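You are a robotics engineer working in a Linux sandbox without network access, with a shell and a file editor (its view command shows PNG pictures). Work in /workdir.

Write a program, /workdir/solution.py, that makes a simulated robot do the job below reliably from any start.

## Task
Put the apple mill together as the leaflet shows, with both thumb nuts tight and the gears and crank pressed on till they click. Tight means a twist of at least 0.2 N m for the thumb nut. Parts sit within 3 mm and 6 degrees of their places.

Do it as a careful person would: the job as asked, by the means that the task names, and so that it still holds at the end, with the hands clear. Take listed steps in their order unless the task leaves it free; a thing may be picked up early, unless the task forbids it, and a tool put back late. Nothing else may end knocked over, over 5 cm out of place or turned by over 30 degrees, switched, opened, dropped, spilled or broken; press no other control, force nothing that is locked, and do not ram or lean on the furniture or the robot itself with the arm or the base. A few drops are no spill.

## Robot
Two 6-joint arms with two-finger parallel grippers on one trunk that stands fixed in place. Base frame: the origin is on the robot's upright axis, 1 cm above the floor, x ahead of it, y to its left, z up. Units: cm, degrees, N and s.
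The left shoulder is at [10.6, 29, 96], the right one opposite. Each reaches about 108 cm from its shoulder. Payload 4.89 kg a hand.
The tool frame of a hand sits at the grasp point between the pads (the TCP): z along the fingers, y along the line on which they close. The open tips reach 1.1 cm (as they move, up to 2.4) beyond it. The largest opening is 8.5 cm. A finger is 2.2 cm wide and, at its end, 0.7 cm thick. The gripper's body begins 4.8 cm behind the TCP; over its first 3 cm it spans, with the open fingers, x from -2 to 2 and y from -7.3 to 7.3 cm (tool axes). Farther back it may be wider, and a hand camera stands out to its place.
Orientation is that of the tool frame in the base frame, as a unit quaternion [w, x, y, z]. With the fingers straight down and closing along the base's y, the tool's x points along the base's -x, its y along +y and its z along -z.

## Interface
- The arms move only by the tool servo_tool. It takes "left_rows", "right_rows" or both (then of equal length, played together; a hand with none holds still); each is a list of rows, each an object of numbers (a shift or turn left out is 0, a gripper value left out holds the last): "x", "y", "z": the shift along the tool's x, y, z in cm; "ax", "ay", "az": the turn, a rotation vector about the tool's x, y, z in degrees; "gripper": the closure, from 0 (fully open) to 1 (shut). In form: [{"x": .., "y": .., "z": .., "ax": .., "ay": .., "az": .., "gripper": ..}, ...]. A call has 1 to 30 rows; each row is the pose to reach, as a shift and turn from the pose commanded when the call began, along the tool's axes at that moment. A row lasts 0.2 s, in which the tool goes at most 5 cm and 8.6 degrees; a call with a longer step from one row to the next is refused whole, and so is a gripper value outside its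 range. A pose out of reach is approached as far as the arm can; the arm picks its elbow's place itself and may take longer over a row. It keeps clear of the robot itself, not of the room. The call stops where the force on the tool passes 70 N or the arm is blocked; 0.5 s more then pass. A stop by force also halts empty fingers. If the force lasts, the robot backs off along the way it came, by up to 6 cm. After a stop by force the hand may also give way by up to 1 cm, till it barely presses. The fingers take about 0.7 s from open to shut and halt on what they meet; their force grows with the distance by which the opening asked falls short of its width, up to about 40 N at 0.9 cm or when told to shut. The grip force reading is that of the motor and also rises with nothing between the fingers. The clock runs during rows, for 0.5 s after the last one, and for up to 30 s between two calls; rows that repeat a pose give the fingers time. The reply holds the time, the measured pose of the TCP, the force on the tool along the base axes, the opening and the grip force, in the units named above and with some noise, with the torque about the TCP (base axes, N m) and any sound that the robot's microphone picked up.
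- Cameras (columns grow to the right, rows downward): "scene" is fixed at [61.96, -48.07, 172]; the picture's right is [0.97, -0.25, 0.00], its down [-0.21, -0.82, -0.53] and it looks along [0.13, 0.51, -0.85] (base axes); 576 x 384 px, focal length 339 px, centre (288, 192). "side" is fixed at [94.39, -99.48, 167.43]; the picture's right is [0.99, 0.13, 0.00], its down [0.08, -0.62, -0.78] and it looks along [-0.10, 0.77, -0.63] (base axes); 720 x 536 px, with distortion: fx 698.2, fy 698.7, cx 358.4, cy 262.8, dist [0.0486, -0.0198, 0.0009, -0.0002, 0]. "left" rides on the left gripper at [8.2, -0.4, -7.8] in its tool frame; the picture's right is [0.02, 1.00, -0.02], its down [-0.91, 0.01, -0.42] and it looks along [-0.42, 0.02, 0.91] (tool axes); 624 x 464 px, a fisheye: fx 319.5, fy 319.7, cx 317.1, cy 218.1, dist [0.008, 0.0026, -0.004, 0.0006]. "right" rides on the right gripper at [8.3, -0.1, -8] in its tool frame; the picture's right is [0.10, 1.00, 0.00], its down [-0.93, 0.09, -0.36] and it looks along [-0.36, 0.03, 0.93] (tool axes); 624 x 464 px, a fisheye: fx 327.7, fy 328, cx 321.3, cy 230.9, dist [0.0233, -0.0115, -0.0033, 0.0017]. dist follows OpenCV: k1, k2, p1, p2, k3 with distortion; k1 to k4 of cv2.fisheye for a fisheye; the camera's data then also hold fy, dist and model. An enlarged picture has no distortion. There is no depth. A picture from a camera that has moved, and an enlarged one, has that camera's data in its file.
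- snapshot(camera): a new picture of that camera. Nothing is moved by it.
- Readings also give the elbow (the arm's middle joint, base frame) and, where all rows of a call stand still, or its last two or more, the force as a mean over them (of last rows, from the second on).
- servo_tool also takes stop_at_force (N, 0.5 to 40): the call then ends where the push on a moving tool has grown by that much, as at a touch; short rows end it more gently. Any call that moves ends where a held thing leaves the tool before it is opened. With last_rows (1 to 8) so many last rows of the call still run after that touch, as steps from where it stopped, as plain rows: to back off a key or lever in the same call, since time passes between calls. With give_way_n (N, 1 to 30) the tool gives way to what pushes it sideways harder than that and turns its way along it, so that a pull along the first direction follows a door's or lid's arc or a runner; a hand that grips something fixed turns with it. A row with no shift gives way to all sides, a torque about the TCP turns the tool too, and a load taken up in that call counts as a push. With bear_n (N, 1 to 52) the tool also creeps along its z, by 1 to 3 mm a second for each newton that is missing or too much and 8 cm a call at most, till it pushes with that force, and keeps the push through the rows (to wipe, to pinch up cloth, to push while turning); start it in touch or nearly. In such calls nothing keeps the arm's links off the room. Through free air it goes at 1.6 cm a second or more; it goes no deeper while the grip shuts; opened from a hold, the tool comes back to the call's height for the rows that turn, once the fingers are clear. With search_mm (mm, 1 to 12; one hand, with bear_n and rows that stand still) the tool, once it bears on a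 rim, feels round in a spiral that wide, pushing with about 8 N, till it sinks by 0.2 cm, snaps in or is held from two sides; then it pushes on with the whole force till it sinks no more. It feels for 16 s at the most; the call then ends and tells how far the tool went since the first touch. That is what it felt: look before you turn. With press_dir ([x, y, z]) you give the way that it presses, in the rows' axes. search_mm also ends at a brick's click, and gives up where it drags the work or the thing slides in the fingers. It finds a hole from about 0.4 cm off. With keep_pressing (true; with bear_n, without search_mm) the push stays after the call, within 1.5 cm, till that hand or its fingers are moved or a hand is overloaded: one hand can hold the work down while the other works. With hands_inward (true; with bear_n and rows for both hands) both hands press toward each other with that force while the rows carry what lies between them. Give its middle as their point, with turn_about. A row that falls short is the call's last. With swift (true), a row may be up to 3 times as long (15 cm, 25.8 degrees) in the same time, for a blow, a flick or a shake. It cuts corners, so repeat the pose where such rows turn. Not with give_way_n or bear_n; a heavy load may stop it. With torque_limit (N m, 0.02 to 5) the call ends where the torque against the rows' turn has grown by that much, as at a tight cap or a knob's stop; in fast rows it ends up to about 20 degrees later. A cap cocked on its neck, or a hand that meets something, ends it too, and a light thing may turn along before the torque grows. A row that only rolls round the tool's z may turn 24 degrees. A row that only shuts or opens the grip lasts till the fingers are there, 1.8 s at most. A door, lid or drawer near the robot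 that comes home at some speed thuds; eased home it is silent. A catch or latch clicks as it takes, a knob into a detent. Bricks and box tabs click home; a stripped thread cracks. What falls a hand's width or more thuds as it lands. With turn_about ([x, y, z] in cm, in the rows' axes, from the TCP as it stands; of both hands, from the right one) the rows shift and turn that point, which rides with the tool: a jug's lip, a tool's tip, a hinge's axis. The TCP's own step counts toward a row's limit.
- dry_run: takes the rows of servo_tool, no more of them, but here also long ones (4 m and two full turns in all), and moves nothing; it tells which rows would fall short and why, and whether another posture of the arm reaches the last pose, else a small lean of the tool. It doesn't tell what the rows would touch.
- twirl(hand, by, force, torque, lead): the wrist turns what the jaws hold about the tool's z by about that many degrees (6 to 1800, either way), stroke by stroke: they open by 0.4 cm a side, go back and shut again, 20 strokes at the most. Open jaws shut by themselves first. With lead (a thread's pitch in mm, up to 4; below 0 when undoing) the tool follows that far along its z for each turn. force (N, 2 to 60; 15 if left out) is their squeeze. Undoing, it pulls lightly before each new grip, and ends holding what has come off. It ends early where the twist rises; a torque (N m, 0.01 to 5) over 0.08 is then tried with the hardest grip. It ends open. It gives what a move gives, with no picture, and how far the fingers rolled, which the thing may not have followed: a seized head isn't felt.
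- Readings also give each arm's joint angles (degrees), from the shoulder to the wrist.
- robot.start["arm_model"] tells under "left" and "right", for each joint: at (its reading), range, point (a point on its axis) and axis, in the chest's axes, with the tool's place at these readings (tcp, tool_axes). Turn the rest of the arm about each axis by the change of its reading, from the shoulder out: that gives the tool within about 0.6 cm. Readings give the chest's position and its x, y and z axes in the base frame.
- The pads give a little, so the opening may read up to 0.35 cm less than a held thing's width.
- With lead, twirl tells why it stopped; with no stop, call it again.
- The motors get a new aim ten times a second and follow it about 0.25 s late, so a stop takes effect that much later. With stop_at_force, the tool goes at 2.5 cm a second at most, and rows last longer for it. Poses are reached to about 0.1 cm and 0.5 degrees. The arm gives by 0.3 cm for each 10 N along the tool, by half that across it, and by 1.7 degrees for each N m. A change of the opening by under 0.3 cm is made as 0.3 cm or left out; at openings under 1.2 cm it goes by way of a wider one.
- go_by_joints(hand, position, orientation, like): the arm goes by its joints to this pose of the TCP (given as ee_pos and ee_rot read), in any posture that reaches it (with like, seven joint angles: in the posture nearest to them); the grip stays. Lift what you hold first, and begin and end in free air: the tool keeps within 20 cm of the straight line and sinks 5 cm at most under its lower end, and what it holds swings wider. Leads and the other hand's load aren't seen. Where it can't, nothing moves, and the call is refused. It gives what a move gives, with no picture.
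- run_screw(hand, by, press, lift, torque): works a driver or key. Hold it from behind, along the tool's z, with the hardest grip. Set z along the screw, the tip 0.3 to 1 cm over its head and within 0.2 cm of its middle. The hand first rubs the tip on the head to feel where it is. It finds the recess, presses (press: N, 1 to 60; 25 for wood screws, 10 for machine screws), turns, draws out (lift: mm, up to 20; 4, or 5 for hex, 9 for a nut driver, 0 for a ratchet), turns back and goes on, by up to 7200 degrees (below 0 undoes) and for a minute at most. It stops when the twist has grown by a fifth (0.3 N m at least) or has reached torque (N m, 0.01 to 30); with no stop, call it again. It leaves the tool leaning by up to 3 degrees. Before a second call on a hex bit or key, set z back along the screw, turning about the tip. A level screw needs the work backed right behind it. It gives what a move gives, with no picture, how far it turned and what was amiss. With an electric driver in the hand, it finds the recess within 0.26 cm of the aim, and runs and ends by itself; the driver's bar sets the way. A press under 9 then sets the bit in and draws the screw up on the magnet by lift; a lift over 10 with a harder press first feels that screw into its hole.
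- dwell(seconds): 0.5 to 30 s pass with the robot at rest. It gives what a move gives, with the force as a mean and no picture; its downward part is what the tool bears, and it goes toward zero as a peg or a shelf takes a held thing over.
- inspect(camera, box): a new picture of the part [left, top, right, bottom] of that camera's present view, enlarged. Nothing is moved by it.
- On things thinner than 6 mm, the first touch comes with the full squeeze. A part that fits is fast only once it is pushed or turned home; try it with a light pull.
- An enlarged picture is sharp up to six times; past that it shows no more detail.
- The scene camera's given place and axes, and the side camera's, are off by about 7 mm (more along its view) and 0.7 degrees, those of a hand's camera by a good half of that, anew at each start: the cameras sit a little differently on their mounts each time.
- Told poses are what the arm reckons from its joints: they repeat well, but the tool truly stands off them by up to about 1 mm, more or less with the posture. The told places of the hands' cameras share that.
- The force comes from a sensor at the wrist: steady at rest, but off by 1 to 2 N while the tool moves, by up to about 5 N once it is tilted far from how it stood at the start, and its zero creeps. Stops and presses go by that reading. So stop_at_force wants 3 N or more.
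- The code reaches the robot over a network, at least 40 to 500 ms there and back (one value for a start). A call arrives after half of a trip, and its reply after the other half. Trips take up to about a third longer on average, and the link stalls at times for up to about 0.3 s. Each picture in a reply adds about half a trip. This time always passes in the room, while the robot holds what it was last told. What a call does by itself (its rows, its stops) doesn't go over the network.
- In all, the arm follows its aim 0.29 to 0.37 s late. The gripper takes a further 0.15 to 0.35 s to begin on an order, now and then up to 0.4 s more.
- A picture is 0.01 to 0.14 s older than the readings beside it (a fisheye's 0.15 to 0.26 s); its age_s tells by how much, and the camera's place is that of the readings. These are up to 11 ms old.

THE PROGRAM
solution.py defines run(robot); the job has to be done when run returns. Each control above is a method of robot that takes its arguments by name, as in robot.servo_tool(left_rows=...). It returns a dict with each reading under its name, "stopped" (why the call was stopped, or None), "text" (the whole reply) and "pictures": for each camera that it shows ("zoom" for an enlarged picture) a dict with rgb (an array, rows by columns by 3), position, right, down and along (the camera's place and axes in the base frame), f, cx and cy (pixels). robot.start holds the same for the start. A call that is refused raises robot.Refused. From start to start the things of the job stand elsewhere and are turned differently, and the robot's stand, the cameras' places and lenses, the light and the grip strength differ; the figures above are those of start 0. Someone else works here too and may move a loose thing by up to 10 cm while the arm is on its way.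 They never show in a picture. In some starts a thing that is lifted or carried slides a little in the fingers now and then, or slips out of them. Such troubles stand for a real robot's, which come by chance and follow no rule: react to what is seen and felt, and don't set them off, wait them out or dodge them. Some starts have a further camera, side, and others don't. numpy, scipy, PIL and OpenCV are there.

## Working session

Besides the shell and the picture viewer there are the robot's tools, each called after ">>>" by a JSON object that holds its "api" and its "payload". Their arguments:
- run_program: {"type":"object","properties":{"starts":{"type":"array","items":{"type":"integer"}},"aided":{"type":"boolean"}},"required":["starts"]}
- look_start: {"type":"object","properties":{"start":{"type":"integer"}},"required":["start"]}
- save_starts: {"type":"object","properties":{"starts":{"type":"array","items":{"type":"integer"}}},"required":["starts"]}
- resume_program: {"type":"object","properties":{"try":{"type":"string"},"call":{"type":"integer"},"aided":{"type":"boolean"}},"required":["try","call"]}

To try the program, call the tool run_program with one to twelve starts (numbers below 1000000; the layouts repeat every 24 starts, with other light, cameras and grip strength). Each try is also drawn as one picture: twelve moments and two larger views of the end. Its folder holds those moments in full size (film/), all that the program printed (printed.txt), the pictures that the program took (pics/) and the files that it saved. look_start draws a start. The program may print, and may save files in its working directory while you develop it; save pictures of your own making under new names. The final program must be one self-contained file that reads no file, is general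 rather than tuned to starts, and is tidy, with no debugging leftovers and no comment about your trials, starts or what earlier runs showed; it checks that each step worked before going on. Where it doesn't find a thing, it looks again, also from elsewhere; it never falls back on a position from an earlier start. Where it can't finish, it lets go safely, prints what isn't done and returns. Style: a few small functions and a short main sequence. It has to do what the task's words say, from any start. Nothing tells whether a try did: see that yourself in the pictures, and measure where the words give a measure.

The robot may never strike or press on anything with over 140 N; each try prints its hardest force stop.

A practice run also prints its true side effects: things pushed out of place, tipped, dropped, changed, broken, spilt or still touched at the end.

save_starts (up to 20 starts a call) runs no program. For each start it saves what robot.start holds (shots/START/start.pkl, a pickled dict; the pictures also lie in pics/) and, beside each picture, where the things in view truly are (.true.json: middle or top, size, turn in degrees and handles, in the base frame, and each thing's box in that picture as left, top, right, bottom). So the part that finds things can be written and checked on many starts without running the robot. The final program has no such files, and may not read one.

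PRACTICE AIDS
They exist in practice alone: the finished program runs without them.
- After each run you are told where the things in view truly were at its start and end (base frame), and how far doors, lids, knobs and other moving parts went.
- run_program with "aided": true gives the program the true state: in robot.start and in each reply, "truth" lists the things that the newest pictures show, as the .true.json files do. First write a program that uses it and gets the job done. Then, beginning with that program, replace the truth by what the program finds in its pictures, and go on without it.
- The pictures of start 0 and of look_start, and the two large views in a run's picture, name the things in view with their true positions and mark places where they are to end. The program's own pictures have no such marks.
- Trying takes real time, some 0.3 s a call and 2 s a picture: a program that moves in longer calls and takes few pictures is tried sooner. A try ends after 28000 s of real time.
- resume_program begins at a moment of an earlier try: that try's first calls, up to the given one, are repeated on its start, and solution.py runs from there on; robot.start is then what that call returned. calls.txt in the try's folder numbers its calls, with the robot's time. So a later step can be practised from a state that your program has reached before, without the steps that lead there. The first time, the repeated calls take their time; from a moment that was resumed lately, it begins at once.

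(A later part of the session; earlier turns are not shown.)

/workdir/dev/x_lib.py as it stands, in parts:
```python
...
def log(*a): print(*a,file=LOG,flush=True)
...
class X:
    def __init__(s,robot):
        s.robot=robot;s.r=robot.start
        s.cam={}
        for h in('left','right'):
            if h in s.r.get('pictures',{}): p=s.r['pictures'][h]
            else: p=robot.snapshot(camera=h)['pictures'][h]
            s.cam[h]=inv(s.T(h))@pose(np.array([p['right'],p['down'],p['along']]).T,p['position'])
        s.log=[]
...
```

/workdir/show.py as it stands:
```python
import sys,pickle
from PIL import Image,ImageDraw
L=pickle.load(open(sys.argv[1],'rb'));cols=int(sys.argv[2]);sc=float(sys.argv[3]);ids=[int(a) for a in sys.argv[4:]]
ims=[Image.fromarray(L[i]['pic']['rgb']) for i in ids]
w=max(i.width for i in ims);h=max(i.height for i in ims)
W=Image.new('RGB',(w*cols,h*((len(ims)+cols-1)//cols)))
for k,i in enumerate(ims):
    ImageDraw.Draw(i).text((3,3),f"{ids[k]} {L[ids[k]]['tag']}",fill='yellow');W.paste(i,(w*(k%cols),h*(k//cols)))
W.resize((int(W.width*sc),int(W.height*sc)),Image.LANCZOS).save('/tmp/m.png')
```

>>> {"api": "run_program", "payload": {"starts": [0], "aided": true}}

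```text
start 0: the program ran to its end; ended at 81 s after 41 calls; force stops 0; side effects: none; picture: runs/008_start0/film.png
truly, at the start (base frame, cm): mill frame middle [82.0, 11.0, 80.1], turned -84.0 degrees; pulp dish middle [72.5, 29.6, 75.3], turned 100.0 degrees; long roller middle [91.0, 36.8, 77.0], turned -7.0 degrees; short roller middle [82.2, 39.0, 77.0], turned -7.0 degrees; scraper board middle [63.9, 40.7, 77.4], turned -68.0 degrees; bearing bar middle [87.6, -20.6, 73.6], turned 5.0 degrees; scraper board middle [63.4, 48.4, 77.4], turned -61.0 degrees; bearing bar middle [82.4, -30.9, 73.6], turned -130.0 degrees; hopper middle [88.5, -8.5, 77.3], turned -179.0 degrees; finger guard middle [67.0, 57.9, 74.1], turned 174.0 degrees; large gear middle [66.5, -18.3, 74.4], turned 68.0 degrees; small gear middle [64.6, 1.3, 74.4], turned 30.0 degrees; crank middle [109.3, -26.4, 74.2], turned -127.0 degrees; thumb nut middle [61.9, 21.4, 74.0], turned -86.0 degrees; thumb nut middle [70.4, -34.7, 74.0], turned 68.0 degrees; roller rest middle [86.9, 39.0, 75.1], turned -7.0 degrees
truly, at the end (base frame, cm): mill frame middle [81.8, 11.5, 80.1], turned 6.0 degrees; pulp dish middle [72.5, 29.6, 75.3], turned 100.0 degrees; long roller middle [91.0, 36.8, 77.0], turned -7.0 degrees; short roller middle [82.2, 39.0, 77.0], turned -7.0 degrees; scraper board middle [63.9, 40.7, 77.4], turned -68.0 degrees; bearing bar middle [87.6, -20.6, 73.6], turned 5.0 degrees; scraper board middle [63.4, 48.4, 77.4], turned -61.0 degrees; bearing bar middle [82.4, -30.9, 73.6], turned -130.0 degrees; hopper middle [88.5, -8.5, 77.3], turned -179.0 degrees; finger guard middle [67.0, 57.9, 74.1], turned 174.0 degrees; large gear middle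 [66.5, -18.3, 74.4], turned 68.0 degrees; small gear middle [64.6, 1.3, 74.4], turned 30.0 degrees; crank middle [109.3, -26.4, 74.2], turned -127.0 degrees; thumb nut middle [61.9, 21.4, 74.0], turned -86.0 degrees; thumb nut middle [70.4, -34.7, 74.0], turned 68.0 degrees; leaflet middle [116.1, 11.5, 86.3], turned -88.0 degrees
```

```bash
cd /workdir; d=$(ls -d runs/* | tail -1); grep -v '^move' $d/log.txt | cut -c1-200 | paste -sd'|' ; grep '^move' $d/log.txt | tail -7 | cut -c1-200; python3 show.py $d/log.pkl 4 0.75 0 2 4 6 8 1 3 5 10 11
```

```text
shot 0 g90 0 -90 0 right (624, 624, 3) 1013.5|shot 1 own 0 left (464, 624, 3) 319.5|shot 2 g90 0.5 -90 0 right (624, 624, 3) 1013.5|shot 3 own 0.5 left (464, 624, 3) 319.5|shot 4 g90 1 -90 0 right (624, 624, 3) 1013.5|shot 5 own 1 left (464, 624, 3) 319.5|shot 6 g0 0.8 -90 0 right (624, 624, 3) 1013.5|shot 7 own 0.8 left (464, 624, 3) 319.5|shot 8 g-90 0.8 -90 0 right (624, 624, 3) 1013.5|shot 9 own 0.8 left (464, 624, 3) 319.5|shot 10 full right (464, 624, 3) 327.7|shot 11 lifted scene (384, 576, 3) 867.1
move left 2 at [76.59 12.4  84.67] err [-0.04  0.02  0.03] [-0.01  0.16  0.09] F [0.1, 0.0, 0.5] M [0.0, 0.0, 0.02] w 3.8 0.1 None 2.7
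move left 1 at [76.16 12.33 84.69] err [-0.03 -0.43 -0.02] [ 0.57 -0.05  0.16] F [-11.6, 0.2, 2.3] M [-0.19, 0.3, -0.14] w 1.8 40.1 None 1.6
move left 9 at [76.76 12.56 96.59] err [0.1  0.2  0.11] [-0.09  0.24 -0.  ] F [-0.3, 0.3, -15.0] M [0.17, 0.9, 0.0] w 1.8 40.4 None 4.0
move left 23 at [80.65  5.45 96.83] err [-0.08 -0.13 -0.13] [ 0.26 -0.56  0.16] F [-0.4, 0.8, -15.4] M [-1.03, 0.19, 0.03] w 1.85 39.9 None 6.5
move left 13 at [80.59  5.52 84.71] err [-0.02 -0.05 -0.31] [-0.67 -0.38 -0.42] F [0.0, -2.7, -7.9] M [-0.69, 0.04, 0.03] w 1.8 39.5 None 6.5
move left 1 at [80.6   5.52 84.75] err [-0.01 -0.   -0.04] [-0.1  -0.23 -0.12] F [-0.4, 0.4, 0.5] M [-0.06, -0.05, 0.01] w 4.28 0.2 None 2.1
move left 3 at [80.6   5.83 94.45] err [-0.03  0.3   0.3 ] [0.76 0.85 0.  ] F [-0.2, 0.1, -0.2] M [-0.02, -0.03, -0.01] w 4.28 0.0 None 1.0
```

View /tmp/m.png

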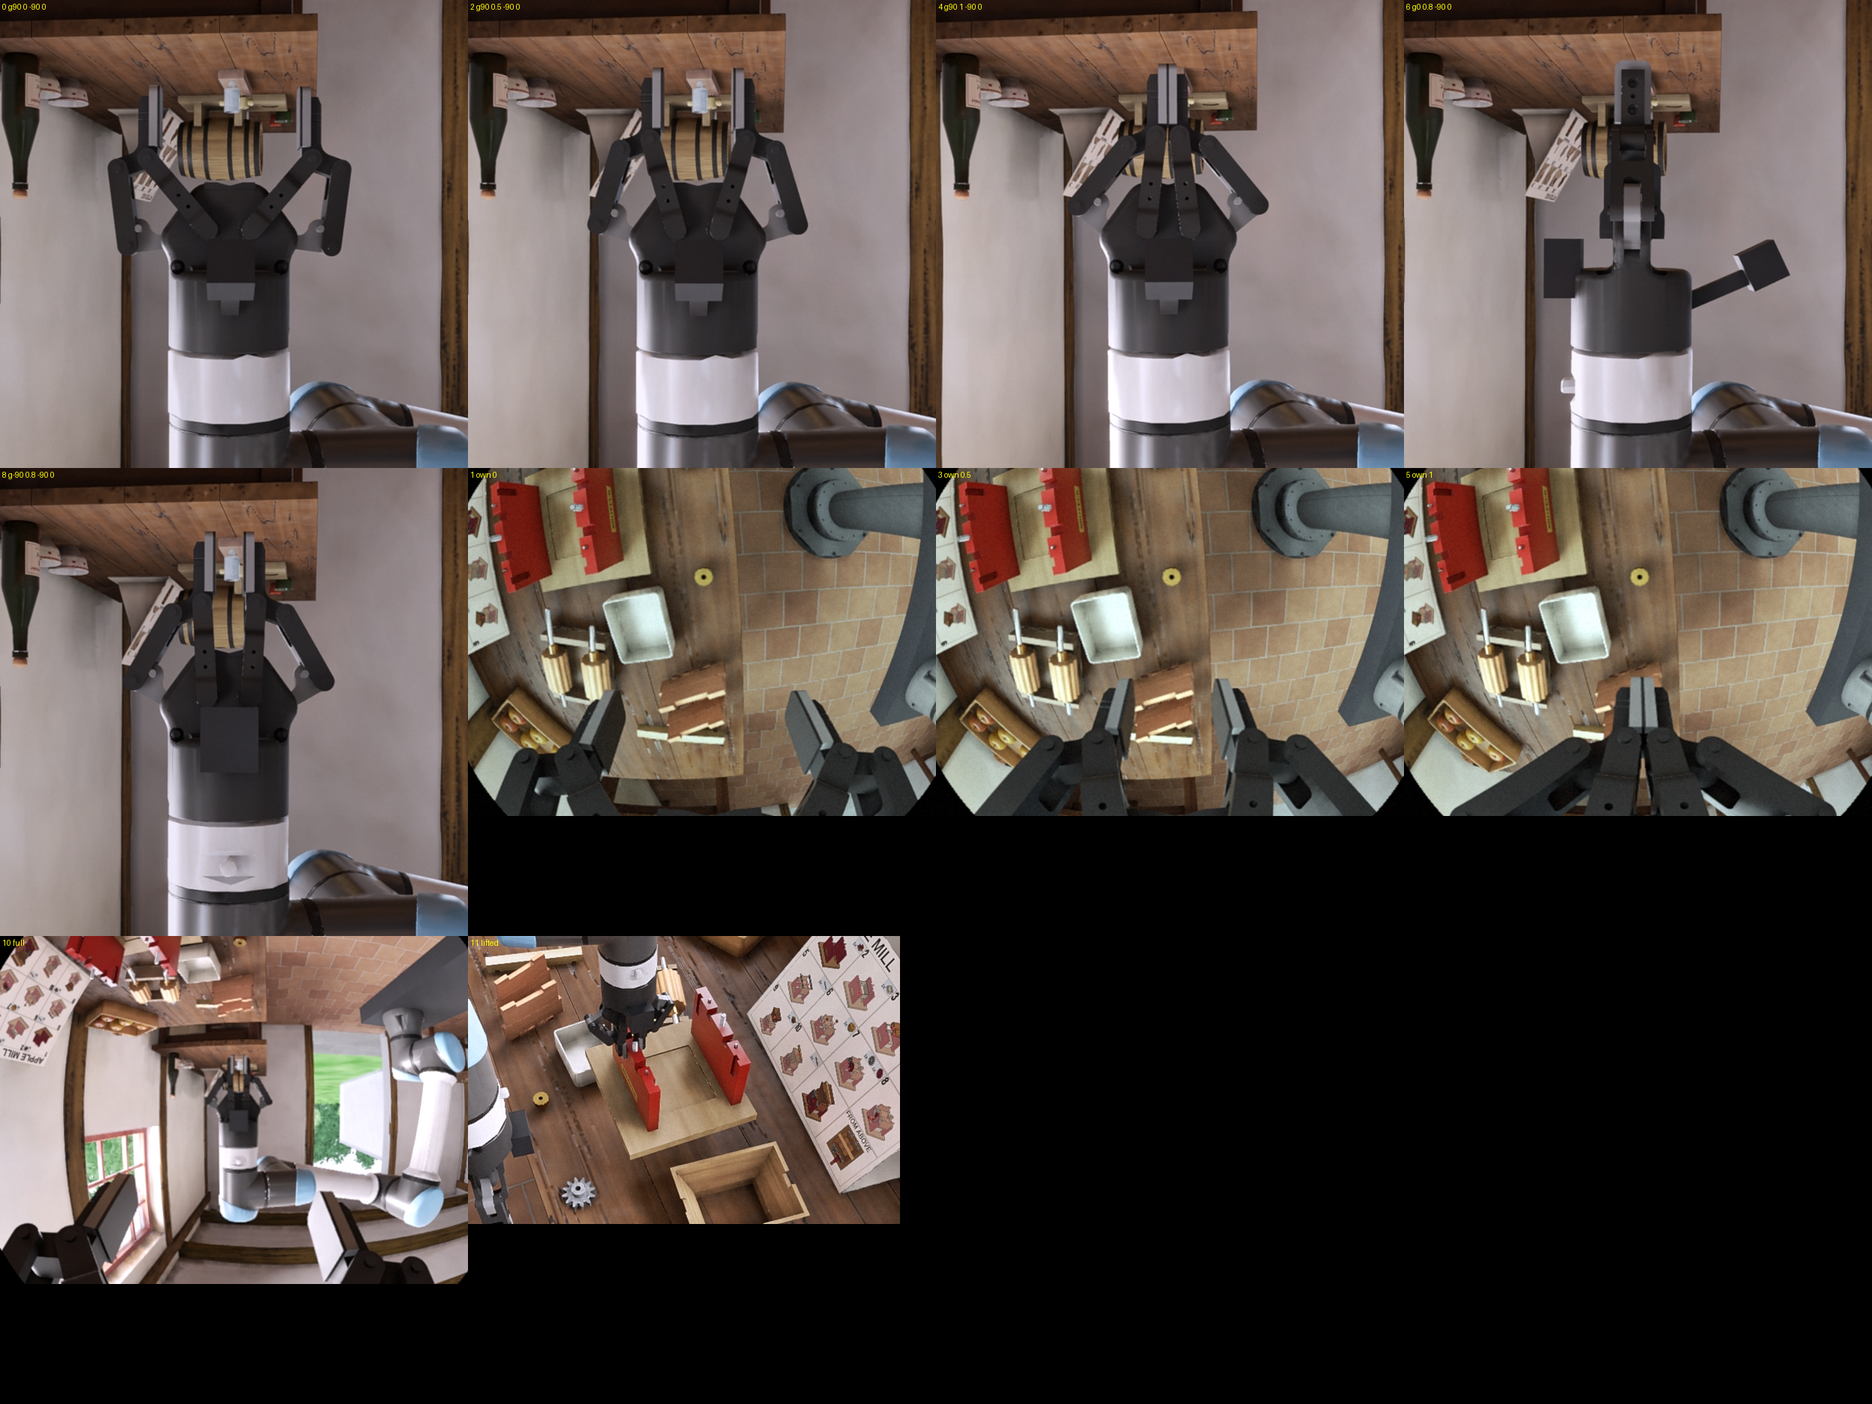

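```bash
mkdir -p /workdir/src; cd /workdir; cat > src/a_geometry.py <<'E'
# ---------------------------------------------------------------- poses and solids

UP = np.array([0.0, 0.0, 1.0])
inv = np.linalg.inv
norm = np.linalg.norm


def pose(axes=np.eye(3), place=(0, 0, 0)):
    T = np.eye(4)
    T[:3, :3], T[:3, 3] = axes, place
    return T


def shift(x=0.0, y=0.0, z=0.0):
    return pose(place=(x, y, z))


def turn(axis, degrees):
    i, j = {"x": (1, 2), "y": (2, 0), "z": (0, 1)}[axis]
    c, s = math.cos(math.radians(degrees)), math.sin(math.radians(degrees))
    T = np.eye(4)
    T[i, i], T[i, j], T[j, i], T[j, j] = c, -s, s, c
    return T


def motion(v):
    """The pose for six numbers: a shift in cm and a rotation vector in degrees."""
    return pose(cv2.Rodrigues(np.radians(np.asarray(v[3:6], float)))[0], v[:3])


def numbers(T):
    return np.r_[T[:3, 3], Rotation.from_matrix(T[:3, :3]).as_rotvec(degrees=True)]


def apply(T, points):
    return np.asarray(points, float) @ T[:3, :3].T + T[:3, 3]


def unit(v):
    return np.asarray(v, float) / (norm(v, axis=-1, keepdims=True) + 1e-12)


def apart(A, B):
    """Distance and angle between two poses."""
    cosine = (np.sum(A[:3, :3] * B[:3, :3]) - 1) / 2
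    return norm(A[:3, 3] - B[:3, 3]), math.degrees(math.acos(min(1.0, max(-1.0, cosine))))


def between(A, B, share):
    return A @ motion(numbers(inv(A) @ B) * share)


def heading(T):
    return math.degrees(math.atan2(T[1, 0], T[0, 0]))


def wrap(angle, period=360.0):
    return (angle + period / 2) % period - period / 2


DOWN = turn("y", 180)
SIDES = (-1, 1)

# A convex solid between two outlines; `cone` is (foot, head, foot radius, head radius) if it is round.
Solid = namedtuple("Solid", "low high cone", defaults=[None])


def box(x, y, z):
    outline = [(x[0], y[0]), (x[1], y[0]), (x[1], y[1]), (x[0], y[1])]
    return prism(outline, z)


def prism(outline, z):
    return Solid(*(np.array([(x, y, level) for x, y in outline], float) for level in z))


def span(half, middle=0.0):
    return middle - half, middle + half


def circle(radius, count):
    angles = np.arange(count) * 2 * np.pi / count
    return radius * np.c_[np.cos(angles), np.sin(angles), np.zeros(count)]


def lathe(*profile):
    """Round solids about z; the profile lists (z, radius) from foot to head."""
    return [Solid(circle(r0, 12) + z0 * UP, circle(r1, 12) + z1 * UP, (z0 * UP, z1 * UP, r0, r1))
            for (z0, r0), (z1, r1) in zip(profile, profile[1:]) if z1 > z0]


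def placed(T, solids):
    return [Solid(apply(T, s.low), apply(T, s.high), s.cone and (*apply(T, s.cone[:2]), *s.cone[2:]))
            for s in solids]


def twice(solids):
    return solids + placed(turn("z", 180), solids)


def line(a, b, step):
    """Edge samples (place and direction) along a straight line."""
    count = max(1, round(norm(np.subtract(b, a)) / step + 0.013))
    shares = (np.arange(count)[:, None] + 0.5) / count
    return np.c_[a + shares * np.subtract(b, a), np.tile(unit(np.subtract(b, a)), (count, 1))]


def ring(middle, radius, step, axis=UP):
    """Edge samples round a circle."""
    u = unit(np.cross(axis, (0.3, 0.5, 0.8)))
    rays = circle(1, max(10, round(2 * np.pi * radius / step)))[:, :2] @ [u, np.cross(axis, u)]
    return np.c_[middle + radius * rays, np.cross(axis, rays)]


class Shape:
    """A union of convex solids, with the edges that a camera can see on it."""

    def __init__(self, solids, marks=(), step=0.4):
        self.solids, self.marks, self.step = solids, marks, step
        corners = [np.vstack(s[:2]) for s in solids]
        faces = [np.unique(ConvexHull(c).equations.round(5), axis=0) for c in corners]
        most = max(map(len, faces))
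        self.planes = np.array([f[np.arange(most) % len(f)] for f in faces], np.float32)
        self.bounds = np.array([(c.min(0), c.max(0)) for c in corners])
        self.corners = np.vstack(corners)
        self.middle = (self.corners.min(0) + self.corners.max(0)) / 2
        self.radius = norm(self.corners - self.middle, axis=1).max()

    def distance(self, points, near=slice(None)):
        """Signed distance of the points from the shape (a lower bound outside it)."""
        planes = self.planes[near]
        heights = np.float32(points) @ planes[..., :3].reshape(-1, 3).T + planes[..., 3].ravel()
        return heights.reshape(len(points), len(planes), -1).max(2).min(1)

    def hides(self, points, eye):
        """Which of the points the shape hides from the eye."""
        rays = eye - points
        lengths = norm(rays, axis=1, keepdims=True)
        normals = self.planes[..., :3].reshape(-1, 3).T
        heights = np.float32(points) @ normals + self.planes[..., 3].ravel() + np.float32(0.015)
        slopes = np.float32(rays / lengths) @ normals + np.float32(1e-9)
        cuts, slopes = (a.reshape(len(points), *self.planes.shape[:2]) for a in (-heights / slopes, slopes))
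        enter = np.maximum(np.where(slopes < 0, cuts, -1e9).max(2), 0.02)
        leave = np.minimum(np.where(slopes >= 0, cuts, 1e9).min(2), lengths)
        return (enter < leave).any(1)

    @cached_property
    def creases(self):
        straight, curved = [np.zeros((0, 6))], list(self.marks)
        for s in self.solids:
            if s.cone:
                axis = unit(s.cone[1] - s.cone[0])
                curved += [ring(s.cone[k], s.cone[2 + k], self.step, axis) for k in (0, 1)]
            else:
                for starts, ends in ((s.low, np.roll(s.low, 1, 0)), (s.high, np.roll(s.high, 1, 0)), s[:2]):
                    straight += [line(a, b, self.step) for a, b in zip(starts, ends) if norm(a - b) > 0.15]
        edges = np.vstack(straight)
        if len(edges):
            u = unit(np.cross(edges[:, 3:], (0.31, 0.52, 0.79)))
            v = np.cross(edges[:, 3:], u)
            filled = sum(self.distance(edges[:, :3] + c * u + s * v) < 0 for c, s, _ in circle(0.04, 24))
            edges = edges[(abs(filled - 12) > 1) & (filled < 23)]
        edges = np.vstack([edges, *curved])
        return edges[np.sort(np.unique(edges[:, :3].round(2), axis=0, return_index=True)[1])]

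    def edges(self, eye):
        """Creases, and the outlines of round solids as seen from the eye."""
        found = [self.creases]
        for a, b, ra, rb in (s.cone for s in self.solids if s.cone):
            axis, ray = unit(b - a), eye - a
            across = ray - axis * (ray @ axis)
            cosine = (ra + (rb - ra) * (ray @ axis) / norm(b - a)) / (norm(across) + 1e-9)
            if abs(cosine) < 0.9:
                for side in SIDES:
                    out = unit(across) * cosine + side * np.cross(axis, unit(across)) * math.sqrt(1 - cosine ** 2)
                    found.append(line(a + ra * out, b + rb * out, self.step / 1.5))
        return np.vstack(found)

    @cached_property
    def skin(self):
        """Points all over the surface, for collision checks."""
        points = []
        for s in self.solids:
            count = math.ceil(norm(s.high - s.low, axis=1).max() / 0.8)
            for share in np.linspace(0, 1, count + 1):
                outline = s.low + share * (s.high - s.low)
                points += [outline] + [line(a, b, 0.8)[:, :3] for a, b in zip(outline, np.roll(outline, 1, 0))]
        points = np.vstack(points)
        points = points[self.distance(points) > -0.05]
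        return points[np.unique((points / 0.6).round(), axis=0, return_index=True)[1]]
E
cat > src/head.py <<'E'
import itertools
import math
from collections import namedtuple
from functools import cached_property, lru_cache

import cv2
import numpy as np
from scipy import ndimage
from scipy.optimize import least_squares
from scipy.spatial import ConvexHull
from scipy.spatial.transform import Rotation

E
cat > src/c_vision.py <<'E'
# ---------------------------------------------------------------- fitting shapes to pictures

def camera_pose(picture):
    axes = np.array([picture["right"], picture["down"], picture["along"]], float).T
    return pose(Rotation.from_matrix(axes).as_matrix(), picture["position"])


class View:
    """A picture, its lens, and the camera's pose; `blinds` are the shapes that ride in front of it."""

    def __init__(self, picture, correction=np.eye(4), blinds=(), hand=None):
        self.told, self.hand, self.blinds = camera_pose(picture), hand, blinds
        self.pose = self.told @ correction
        self.rgb = np.asarray(picture["rgb"])
        self.size = np.array(self.rgb.shape[1::-1])
        self.f = np.array([picture["f"], picture.get("fy", picture["f"])])
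        self.centre = np.array([picture["cx"], picture["cy"]]) - 0.5
        self.model, self.dist = picture.get("model"), picture.get("dist")

    @cached_property
    def image(self):
        """Smoothed, on a scale on which an edge is about as strong in shade as in light."""
        return np.log(cv2.GaussianBlur(np.float32(self.rgb), (0, 0), 0.7) + 40)

    def project(self, points):
        """Pixels of points in the base frame; those outside the lens's field land far off."""
        p = (np.asarray(points, float) - self.pose[:3, 3]) @ self.pose[:3, :3]
        xy = p[:, :2] / np.maximum(p[:, 2:], 1e-3)
        r = norm(xy, axis=1, keepdims=True) + 1e-9
        if self.model == "fisheye":
            t = np.arctan(r)
            xy = xy / r * t * np.polyval([*self.dist[::-1], 1], t * t)
        elif self.model:
            k1, k2, p1, p2, k3 = self.dist
            x, y = xy[:, :1], xy[:, 1:]
            xy = xy * np.polyval([k3, k2, k1, 1], r * r) + 2 * xy * (p1 * y + p2 * x) + r * r * [p2, p1]
        return np.where(r < (1.7 if self.model == "fisheye" else 1.5), xy * self.f + self.centre, -1e4)

    def holds(self, pixels, rim=4):
        return ((pixels > rim) & (pixels < self.size - 1 - rim)).all(1)

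    def sees(self, points, things):
        """Which points lie in the picture with none of the (shape, pose) things in front."""
        seen = self.holds(self.project(points))
        eye = self.pose[:3, 3]
        for shape, T in [*things, *((shape, self.pose @ T) for shape, T in self.blinds)]:
            rays, middle = unit(points - eye), apply(T, shape.middle) - eye
            near = seen & (norm(np.cross(rays, middle), axis=1) < shape.radius)
            if near.any():
                seen[near] = ~shape.hides(apply(inv(T), points[near]), apply(inv(T), eye))
        return seen

    def edges(self, shape, T, others=()):
        """The shape's visible edge samples, in its own frame."""
        edges = shape.edges(apply(inv(T), self.pose[:3, 3]))
        points = apply(T, edges[:, :3])
        across = norm(np.cross(unit(points - self.pose[:3, 3]), edges[:, 3:] @ T[:3, :3].T), axis=1)
        return edges[self.sees(points, [(shape, T), *others]) & (across > 0.3)]


class Scan:
    """The picture's edge strength along a short line across each of a shape's edge samples."""

    def __init__(self, view, edges, T, sigma=None, reach=6):
        points = edges[:, :3]
        self.pixels = view.project(apply(T, points))
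        along = unit(view.project(apply(T, points + 0.01 * edges[:, 3:])) - self.pixels)
        self.normals = np.c_[-along[:, 1], along[:, 0]]
        moved = [view.project(apply(T @ motion(v), points)) - self.pixels for v in np.eye(6) * 0.01]
        self.slopes = np.clip(np.einsum("kni,ni->nk", moved, self.normals) / 0.01, -500, 500)
        if sigma is not None:
            reach = int(np.clip(2.5 * np.percentile(norm(self.slopes * sigma, axis=1), 90), reach, 90))
        self.reach = reach
        lines = self.pixels[:, None] + np.arange(-reach - 1, reach + 2)[:, None] * self.normals[:, None]
        strips = [cv2.remap(view.image, np.float32(lines + k * along[:, None]), None, cv2.INTER_LINEAR,
                            borderMode=cv2.BORDER_REPLICATE) for k in (-2, -1, 0, 1, 2)]
        mean, ends = sum(strips) / 5, (strips[4] + strips[3] - strips[1] - strips[0])[:, 1:-1] / 6
        self.strength = np.maximum(norm(mean[:, 2:] - mean[:, :-2], axis=2) / 2 - norm(ends, axis=2), 0)
        self.peaks = (self.strength >= ndimage.maximum_filter1d(self.strength, 5, axis=1)) \
            * self.strength ** 2 / (self.strength ** 2 + 0.04 ** 2)
        self.peaks[:, [0, -1]] = 0

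    def nearest(self, width):
        """Offset (pixels) and quality (0 to 1) of the best edge near each sample."""
        offsets = np.arange(-self.reach, self.reach + 1)
        best = np.clip((self.peaks * np.exp(-0.5 * (offsets / width) ** 2)).argmax(1), 1, 2 * self.reach - 1)
        rows = np.arange(len(best))
        a, b, c = (self.strength[rows, best + k] for k in (-1, 0, 1))
        return offsets[best] + np.clip((c - a) / (2 * (2 * b - a - c) + 1e-6), -0.5, 0.5), self.peaks[rows, best]

    def support(self):
        offsets, quality = self.nearest(1.5)
        return quality * np.exp(-0.5 * (offsets / 1.2) ** 2)

    def votes(self, moves, blur):
        """How well each of many small moves of the shape lays its edges on the picture's."""
        width = max(1.0, float(np.median(norm(self.slopes * blur, axis=1))))
        spread = ndimage.grey_dilation(self.peaks, size=(1, 2 * round(width / 2) + 1))
        spread = np.pad(ndimage.gaussian_filter1d(spread, width * 0.7, axis=1), ((0, 0), (1, 1)))
        rows = np.arange(0, len(spread), len(spread) // 250 + 1)
        columns = np.clip((moves @ self.slopes[rows].T + self.reach + 1.5).astype(int), 0, 2 * self.reach + 2)
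        return spread[rows, columns].mean(1) * len(spread)


# A fitted pose, the share of its edges that the pictures bear out, their number, and the weight of the fit.
Fit = namedtuple("Fit", "pose score count weight")


def search(scans, sigma, offset):
    """The move, within sigma of the expected pose, that the scans vote for most."""
    random = np.random.default_rng(0)
    total = sum(len(scan.pixels) for scan in scans)
    moves = random.normal(size=(1500, 6)) * sigma
    moves[0] = 0
    for share in (0.3, 0.15, 0.07):
        votes = sum(scan.votes(moves, sigma * share) for scan in scans) / total
        best = moves[np.argsort(0.004 * (((moves + offset) / sigma) ** 2).sum(1) - votes)[:30]]
        moves = np.vstack([best, np.repeat(best, 25, 0) + random.normal(size=(750, 6)) * sigma * share * 0.7])
    return best[0]


def fit(shape, expected, views, sigma, others=(), coarse=True):
    """Lays the shape's edges on those of the pictures; sigma tells how far off it may be, in its own axes."""
    sigma, T, weight = np.array(sigma, float), expected, np.zeros((6, 6))

    def visible():
        return [(view, edges) for view in views for edges in [view.edges(shape, T, others)] if len(edges) > 5]

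    for share in (1.0, 0.3) if coarse else ():
        scans = [Scan(view, edges, T, sigma * share) for view, edges in visible()]
        if scans:
            T = T @ motion(search(scans, sigma * share, numbers(inv(expected) @ T) * share))
    seen = visible()
    if not seen:
        return Fit(expected, 0.0, 0, weight)
    for width in (3.0, 2.0, 1.5, 1.2, 1.0, 1.0):
        weight, pull = np.zeros((6, 6)), -numbers(inv(expected) @ T) / sigma ** 2
        for view, edges in seen:
            scan = Scan(view, edges, T)
            offsets, quality = scan.nearest(width)
            weighted = scan.slopes.T * quality / (1 + (offsets / width) ** 2) ** 2 * 0.3
            weight, pull = weight + weighted @ scan.slopes, pull + weighted @ offsets
        T = T @ motion(np.linalg.solve(weight + np.diag(sigma ** -2), pull))
    support = np.concatenate([Scan(view, edges, T).support() for view, edges in seen])
    return Fit(T, float(support.mean()), len(support), weight)
E
cat > dev/pm.py <<'E'
# parametrised models for measuring
import sys; sys.path.insert(0,'/workdir')
exec(open('/workdir/src/head.py').read());exec(open('/workdir/src/a_geometry.py').read());exec(open('/workdir/src/c_vision.py').read())
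from types import SimpleNamespace as NS
def rect(x,y,z,step=0.4):
    c=[(x[0],y[0],z),(x[1],y[0],z),(x[1],y[1],z),(x[0],y[1],z)]
    return [line(np.array(c[i]),np.array(c[i-1]),step) for i in range(4)]
def frame(p):
    Y=(p.yi,p.yo);w=[box(span(p.n0),Y,(p.bt,p.top)),box((-p.n1,-p.n0),Y,(p.bt,p.nz)),box((p.n0,p.n1),Y,(p.bt,p.nz))]
    for s in SIDES:
        w+=[box((s*p.n1,s*p.g0),Y,(p.bt,p.top)),box((s*p.g0,s*p.g1),Y,(p.bt,p.gz)),box((s*p.g0,s*p.g1),(p.gy,p.yo),(p.gz,p.top)),box((s*p.g1,s*p.L),Y,(p.bt,p.top))]
        w+=placed(shift(s*p.px,p.py),lathe((p.top,p.pr),(p.pz0,p.pr),(p.pz1,p.pr1)))
    w+=placed(shift(0,p.py),lathe((p.top,p.sr),(p.sz-0.15,p.sr),(p.sz,p.sr1)))
    base=[box(span(p.bx),(p.by0,p.by1),(0,p.rz)),box(span(p.bx),(p.by0,-p.ry),(p.rz,p.bt)),box(span(p.bx),(p.ry,p.by1),(p.rz,p.bt))]+twice([box((p.rx,p.bx),span(p.ry),(p.rz,p.bt))])
    lab=[np.c_[m[:,0],-p.yo-0.02+0*m[:,0],m[:,1],m[:,3],0*m[:,0],m[:,4]] for m in rect(span(p.lx),(p.lz0,p.lz1),0)]
    return Shape(twice(w)+base,lab)
FR=dict(yi=6.1,yo=7.9,n0=2.15,n1=3.55,bt=1.5,top=12.,nz=10.8,g0=5.8,g1=7.1,gz=7.8,gy=6.7,L=8.2,px=4.8,py=7.,pr=.25,pz0=12.45,pz1=12.8,pr1=.14,sr=.4,sz=14.3,sr1=.3,bx=11.,by0=-12.5,by1=9.,rz=1.2,ry=4.9,rx=5.9,lx=4.,lz0=3.5,lz1=5.5)
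def bar(p): return Shape([box(span(p.L),span(p.W),(0,p.H))],[ring(np.array([0,0,p.H]),p.r0,.2)]+[ring(np.array([s*p.px,0,p.H]),p.r1,.2) for s in SIDES])
BA=dict(L=7.8,W=.85,H=1.2,r0=.48,r1=.36,px=4.8)
def board(p):
    X=span(p.T)
    return Shape([box(X,span(p.w0),(0,p.z0)),box(X,span(p.w1),(p.z0,p.z1)),box(span(p.ft),span(p.fw),(0,p.fz))]+twice([box(X,(p.n,p.w1),(p.z1,p.H))]))
BO=dict(T=.5,w0=6.6,z0=4.1,w1=5.9,z1=7.9,ft=.9,fw=3.8,fz=.4,n=3.1,H=8.7)
def guard(p): return Shape([box(span(p.L),span(p.W),(p.z,p.H)),box(span(p.a),span(p.W),(0,p.z))]+twice([box((p.b,p.L),span(p.W),(0,p.z))]))
GU=dict(L=10.2,W=1.2,H=2.2,z=.6,a=7.7,b=9.0)
def dish(p):
    def o(x,y,r,z): return np.array([(sx*(x-r)+r*math.cos(a),sy*(y-r)+r*math.sin(a),z) for k,(sx,sy) in enumerate(((1,1),(-1,1),(-1,-1),(1,-1))) for a in np.radians(90*k+np.array([0,45,90]))])
    O0,O1,I0,I1=o(p.x0,p.y0,p.r,0),o(p.x,p.y,p.r,p.H),o(p.x0-p.t,p.y0-p.t,p.r-p.t,0),o(p.x-p.t,p.y-p.t,p.r-p.t,p.H)
    S=[Solid(np.array([O0[i-1],O0[i],I0[i],I0[i-1]]),np.array([O1[i-1],O1[i],I1[i],I1[i-1]])) for i in range(12)]
    return Shape(S+[Solid(O0,O0+.3*UP)])
DI=dict(x=5.75,y=4.75,x0=5.7,y0=4.7,r=.75,t=.3,H=4.5)
def hopper(p):
    def at(z):
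        k=max(0,(z-p.z0)/(p.H-p.z0));return p.x0+k*(p.x1-p.x0),p.y0+k*(p.y1-p.y0)
    def long(z): x,y=at(z);return np.array([(-x,y,z),(x,y,z),(x-p.tx,y-p.ty,z),(p.tx-x,y-p.ty,z)])
    def short(z,a=None,b=None):
        x,y=at(z);return np.array([(x,-y if a is None else a,z),(x,y if b is None else b,z),(x-p.tx,y-p.ty if b is None else b,z),(x-p.tx,p.ty-y if a is None else a,z)])
    return Shape(twice([Solid(long(0),long(p.z0)),Solid(long(p.z0),long(p.H)),Solid(short(0),short(p.z0)),Solid(short(p.z0),short(p.nz)),Solid(short(p.nz,None,-p.n),short(p.H,None,-p.n)),Solid(short(p.nz,p.n),short(p.H,p.n)),box((p.x0,p.lx),span(p.ly),(p.lz0,p.lz1))]))
HO=dict(x0=5.7,y0=4.9,x1=9.,y1=6.8,z0=2.2,H=8.5,tx=.55,ty=.5,nz=7.8,n=1.35,lx=6.7,ly=2.9,lz0=1.2,lz1=1.8)
def gear(n):
  def g(p):
    t=prism([(p.r-.1,-p.w0),(p.rm,-p.w1),(p.R,-p.w2),(p.R,p.w2),(p.rm,p.w1),(p.r-.1,p.w0)],(0.,p.h))
    return Shape(lathe((0,p.r),(p.h,p.r),(p.h,p.hr),(p.H,p.hr))+[placed(turn('z',360*k/n),[t])[0] for k in range(n)],[ring(p.H*UP,p.b,.15)],step=.3)
  return g
G1=dict(r=1.95,rm=2.4,R=2.85,w0=.3,w1=.27,w2=.1,h=1.5,hr=1.15,H=2.8,b=.46)
G2=dict(r=2.8,rm=3.2,R=3.65,w0=.32,w1=.27,w2=.1,h=1.5,hr=1.15,H=2.8,b=.56)
def nut(p): return Shape(lathe((0,p.r0),(p.z,p.r0),(p.z,p.r),(p.H,p.r)),[ring(p.H*UP,p.b,.15)],step=.2)
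NU=dict(r0=.8,z=.8,r=1.42,H=2.,b=.42)
def roller(long):
  def g(p):
    tip=[(p.tip-.3,p.r),(p.tip,p.r-.15)] if long else [(p.st,p.r),(p.st,p.r2),(p.tip-.3,p.r2),(p.tip,p.r2-.15)]
    return Shape(placed(turn('x',90),lathe((p.back,p.r),(-p.c,p.r),(-p.c,p.cr1),(-p.c1,p.cr),(-p.b,p.cr),(-p.b,p.R),(p.b,p.R),(p.b,p.cr),(p.c1,p.cr),(p.c,p.cr1),(p.c,p.r),*tip)))
  return g
R1=dict(back=-9.4,r=.5,c=5.9,c1=5.65,cr1=.62,cr=.9,b=4.1,R=2.55,tip=13.4)
R2=dict(R1,tip=11.1,st=8.1,r2=.4)
def crank(p): return Shape(lathe((0,p.r),(p.h,p.r))+[box(span(p.w),(-p.L,-p.r+.2),(p.a0,p.a1))]+placed(shift(0,-p.d),lathe((p.a1,p.h0),(p.z1,p.h1),(p.z2,p.h1),(p.z3,p.h3))),[ring(p.h*UP,p.b,.15),ring(0*UP,p.b,.15)],step=.3)
CR=dict(r=1.3,h=2.2,w=.85,L=7.1,a0=0.01,a1=.7,d=6.2,h0=.6,z1=2.,h1=1.1,z2=5.,z3=5.7,h3=.75,b=.56)
def rest(p):
    w=[box(span(p.n0),(p.y0,p.y1),(p.t,p.H))]
    for s in SIDES: w+=[box((s*p.n0,s*p.n1),(p.y0,p.y1),(p.t,p.nz)),box((s*p.n1,s*p.L),(p.y0,p.y1),(p.t,p.H))]
    return Shape([box(span(p.bx),span(p.by),(0,p.t))]+twice(w))
RE=dict(n0=3.85,n1=5.15,L=7.,y0=6.4,y1=7.6,t=.6,H=4.2,nz=3.45,bx=7.,by=8.)
def draw(view,items,color=(0,255,0),k=1):
    im=cv2.resize(view.rgb,None,fx=k,fy=k,interpolation=cv2.INTER_CUBIC)
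    for i,(sh,T) in enumerate(items):
        e=view.edges(sh,T,[a for j,a in enumerate(items) if j!=i])
        for p,q in zip(view.project(apply(T,e[:,:3]-.06*e[:,3:])),view.project(apply(T,e[:,:3]+.06*e[:,3:]))):
            cv2.line(im,tuple(((p+.5)*k*16-8).astype(int)),tuple(((q+.5)*k*16-8).astype(int)),color,1,cv2.LINE_AA,4)
    return im
def sheet(ims,cols,out='/tmp/m.png',sc=1):
    h=max(i.shape[0] for i in ims);w=max(i.shape[1] for i in ims);W=np.zeros((h*((len(ims)+cols-1)//cols),w*cols,3),np.uint8)
    for k,i in enumerate(ims): W[h*(k//cols):h*(k//cols)+i.shape[0],w*(k%cols):w*(k%cols)+i.shape[1]]=i
    cv2.imwrite(out,cv2.resize(W,None,fx=sc,fy=sc,interpolation=cv2.INTER_AREA)[...,::-1])
def refine(fn,P,T,views,fixed=(),others=(),sig=(.3,.3,.3,1,1,3),vs=(.06,.06,.06,.08,.08,.08),widths=(6,5,4,3,2,2,1.5,1.5,1.2)):
    """joint fit of shape numbers, pose and per-view camera offsets"""
    P=dict(P);P0=dict(P);keys=[k for k in P if k not in fixed];n=len(keys);V=[np.zeros(6) for v in views];base=[v.pose.copy() for v in views];T0=T
    for width in widths:
        sh=fn(NS(**P));N=n+6+6*len(views);H=np.zeros((N,N));g=np.zeros(N)
        alts=[fn(NS(**dict(P,**{k:P[k]+2e-4}))) for k in keys]
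        for i,v in enumerate(views):
            eye=apply(inv(T),v.pose[:3,3]);E=sh.edges(eye);pts=apply(T,E[:,:3])
            ok=v.sees(pts,[(sh,T),*others])&(norm(np.cross(unit(pts-v.pose[:3,3]),E[:,3:]@T[:3,:3].T),axis=1)>.3)
            if ok.sum()<5: continue
            sc=Scan(v,E[ok],T,reach=int(3*width)+2);off,q=sc.nearest(width);J=np.zeros((ok.sum(),N))
            from scipy.spatial import cKDTree
            for j,a in enumerate(alts):
                A=a.edges(eye)[:,:3];d,ix=cKDTree(A).query(E[ok,:3])
                J[:,j]=((v.project(apply(T,A[ix]))-sc.pixels)*sc.normals).sum(1)/2e-4*(d<1e-3)
            J[:,n:n+6]=sc.slopes;p0=v.pose
            for j in range(6):
                v.pose=p0@motion(np.eye(6)[j]*.01);J[:,n+6+6*i+j]=((v.project(pts[ok])-sc.pixels)*sc.normals).sum(1)/.01
            v.pose=p0
            w=J.T*q/(1+(off/width)**2)**2*.3;H+=w@J;g+=w@off
        S=np.r_[[.3]*n,sig,np.tile(vs,len(views))];x=np.r_[[P[k]-P0[k] for k in keys],numbers(inv(T0)@T),np.ravel(V)]
        C=inv(H+np.diag(S**-2));d=C@(g-x/S**2)
        for j,k in enumerate(keys):P[k]+=d[j]
        T=T@motion(d[n:n+6])
        for i,v in enumerate(views):V[i]=V[i]+d[n+6+6*i:n+12+6*i];v.pose=base[i]@motion(V[i])
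    print(' '.join(f'{k}={P[k]:.2f}'+('?' if C[j,j]>.03**2 else '') for j,k in enumerate(keys)))
    print('  at',T[:3,3].round(2),round(heading(T),2),'up',T[2,:3].round(3))
    return P,T,np.array(V)
import pickle
L5=pickle.load(open('/workdir/runs/005_start0/log.pkl','rb'));L7=pickle.load(open('/workdir/runs/007_start0/log.pkl','rb'))
np.set_printoptions(suppress=True,linewidth=160)
E
cat > dev/m1.py <<'E'
from pm import *
import time
T=shift(82,11,73)@turn('z',-84)@shift(0,1.75)
sh=frame(NS(**FR));print(len(sh.creases),sh.planes.shape)
ids=[1,3,5,7,9,10,11,13,14,15,0,2,4,6,8,12]
views=[View(L5[i]['pic']) for i in ids]
for v in views:
    t=time.time();f=fit(sh,T,[v],(.3,.3,.3,.6,.6,.8));v.pose=T@inv(f.pose)@v.pose
    print(round(f.score,2),f.count,numbers(inv(v.told)@v.pose).round(2),round(time.time()-t,2))
P,T,V=refine(frame,FR,T,views,fixed=['bx'],vs=(.3,.3,.3,.5,.5,.5))
sh=frame(NS(**P))
for v in views: print(round(fit(sh,T,[v],[.01]*6,coarse=False).score,2),numbers(inv(v.told)@v.pose).round(2))
pickle.dump((P,T),open('/tmp/frame.pkl','wb'))
sheet([draw(views[i],[(sh,T)]) for i in (1,2,4,5,6,9)],3)
E
cd dev; python3 m1.py
```

```text
1846 (39, 14, 4)
0.57 931 [-0.34 -0.04  0.28  0.    0.02 -0.16] 0.11
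0.49 943 [-0.22 -0.22  0.22 -0.28  0.27  0.09] 0.09
0.54 1262 [-0.15 -0.42  0.33 -0.47 -0.4  -0.12] 0.1
0.51 1240 [-0.3  -0.13  0.33  0.16 -0.18 -0.09] 0.1
0.52 741 [-0.33 -0.74  0.09 -0.73  0.23 -0.13] 0.07
0.51 921 [ 0.07 -0.49  0.32 -0.62 -0.18 -0.04] 0.1
0.4 297 [-0.35 -0.29  0.01 -0.11  0.35 -0.28] 0.05
0.54 639 [ 0.08 -0.12  0.07  0.31 -0.56 -0.2 ] 0.08
0.55 535 [ 0.03 -0.49  0.25 -0.94 -0.08 -0.04] 0.06
0.43 221 [ 0.04 -0.29 -0.02 -0.53 -0.51 -0.37] 0.05
0.58 940 [-0.21 -0.13  0.48 -0.14 -0.12 -0.17] 0.1
0.51 943 [-0.14 -0.27  0.1  -0.39  0.2   0.19] 0.09
0.56 1263 [-0.13 -0.59  0.35 -0.75 -0.35  0.04] 0.09
0.55 1242 [ 0.06 -0.43  0.29 -0.32 -0.6  -0.08] 0.1
0.59 1070 [-0.25 -0.67  0.22 -0.6   0.09 -0.12] 0.1
0.55 1009 [ 0.11 -0.01  0.13  0.53 -0.62 -0.17] 0.1
yi=6.21 yo=7.97 n0=2.26 n1=3.54 bt=1.56 top=11.89 nz=10.60 g0=6.05 g1=7.12 gz=7.78 gy=6.62 L=8.16 px=4.79 py=7.08 pr=0.27 pz0=12.47 pz1=12.72 pr1=0.15 sr=0.40 sz=14.01 sr1=0.30 by0=-12.00 by1=8.43 rz=1.54 ry=4.83 rx=5.86 lx=3.53 lz0=3.27 lz1=5.13
  at [83.64 11.18 73.08] -84.04 up [-0.001 -0.004  1.   ]
0.72 [-0.37 -0.15  0.09 -0.17  0.18 -0.1 ]
0.8 [-0.05 -0.24  0.29 -0.32  0.07  0.05]
0.73 [-0.13 -0.31  0.2  -0.33 -0.26 -0.26]
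0.7 [-0.1  -0.34  0.06 -0.17 -0.22 -0.34]
0.72 [-0.14 -0.54  0.01 -0.47 -0.05 -0.11]
0.75 [ 0.16 -0.37  0.28 -0.48 -0.31  0.03]
0.47 [-0.28 -0.13  0.33  0.12  0.39 -0.23]
0.66 [-0.12 -0.41  0.06 -0.31 -0.14 -0.11]
0.68 [ 0.14 -0.32  0.33 -0.56 -0.32 -0.02]
0.66 [-0.   -0.24  0.22 -0.42 -0.44 -0.22]
0.69 [-0.26 -0.14  0.2  -0.2   0.09 -0.12]
0.74 [ 0.03 -0.27  0.29 -0.39 -0.02  0.11]
0.7 [-0.1  -0.44  0.26 -0.59 -0.26 -0.23]
0.67 [ 0.04 -0.4   0.09 -0.31 -0.41 -0.29]
0.71 [-0.14 -0.54  0.08 -0.5  -0.02 -0.12]
0.64 [-0.06 -0.29  0.13 -0.1  -0.22 -0.14]
```

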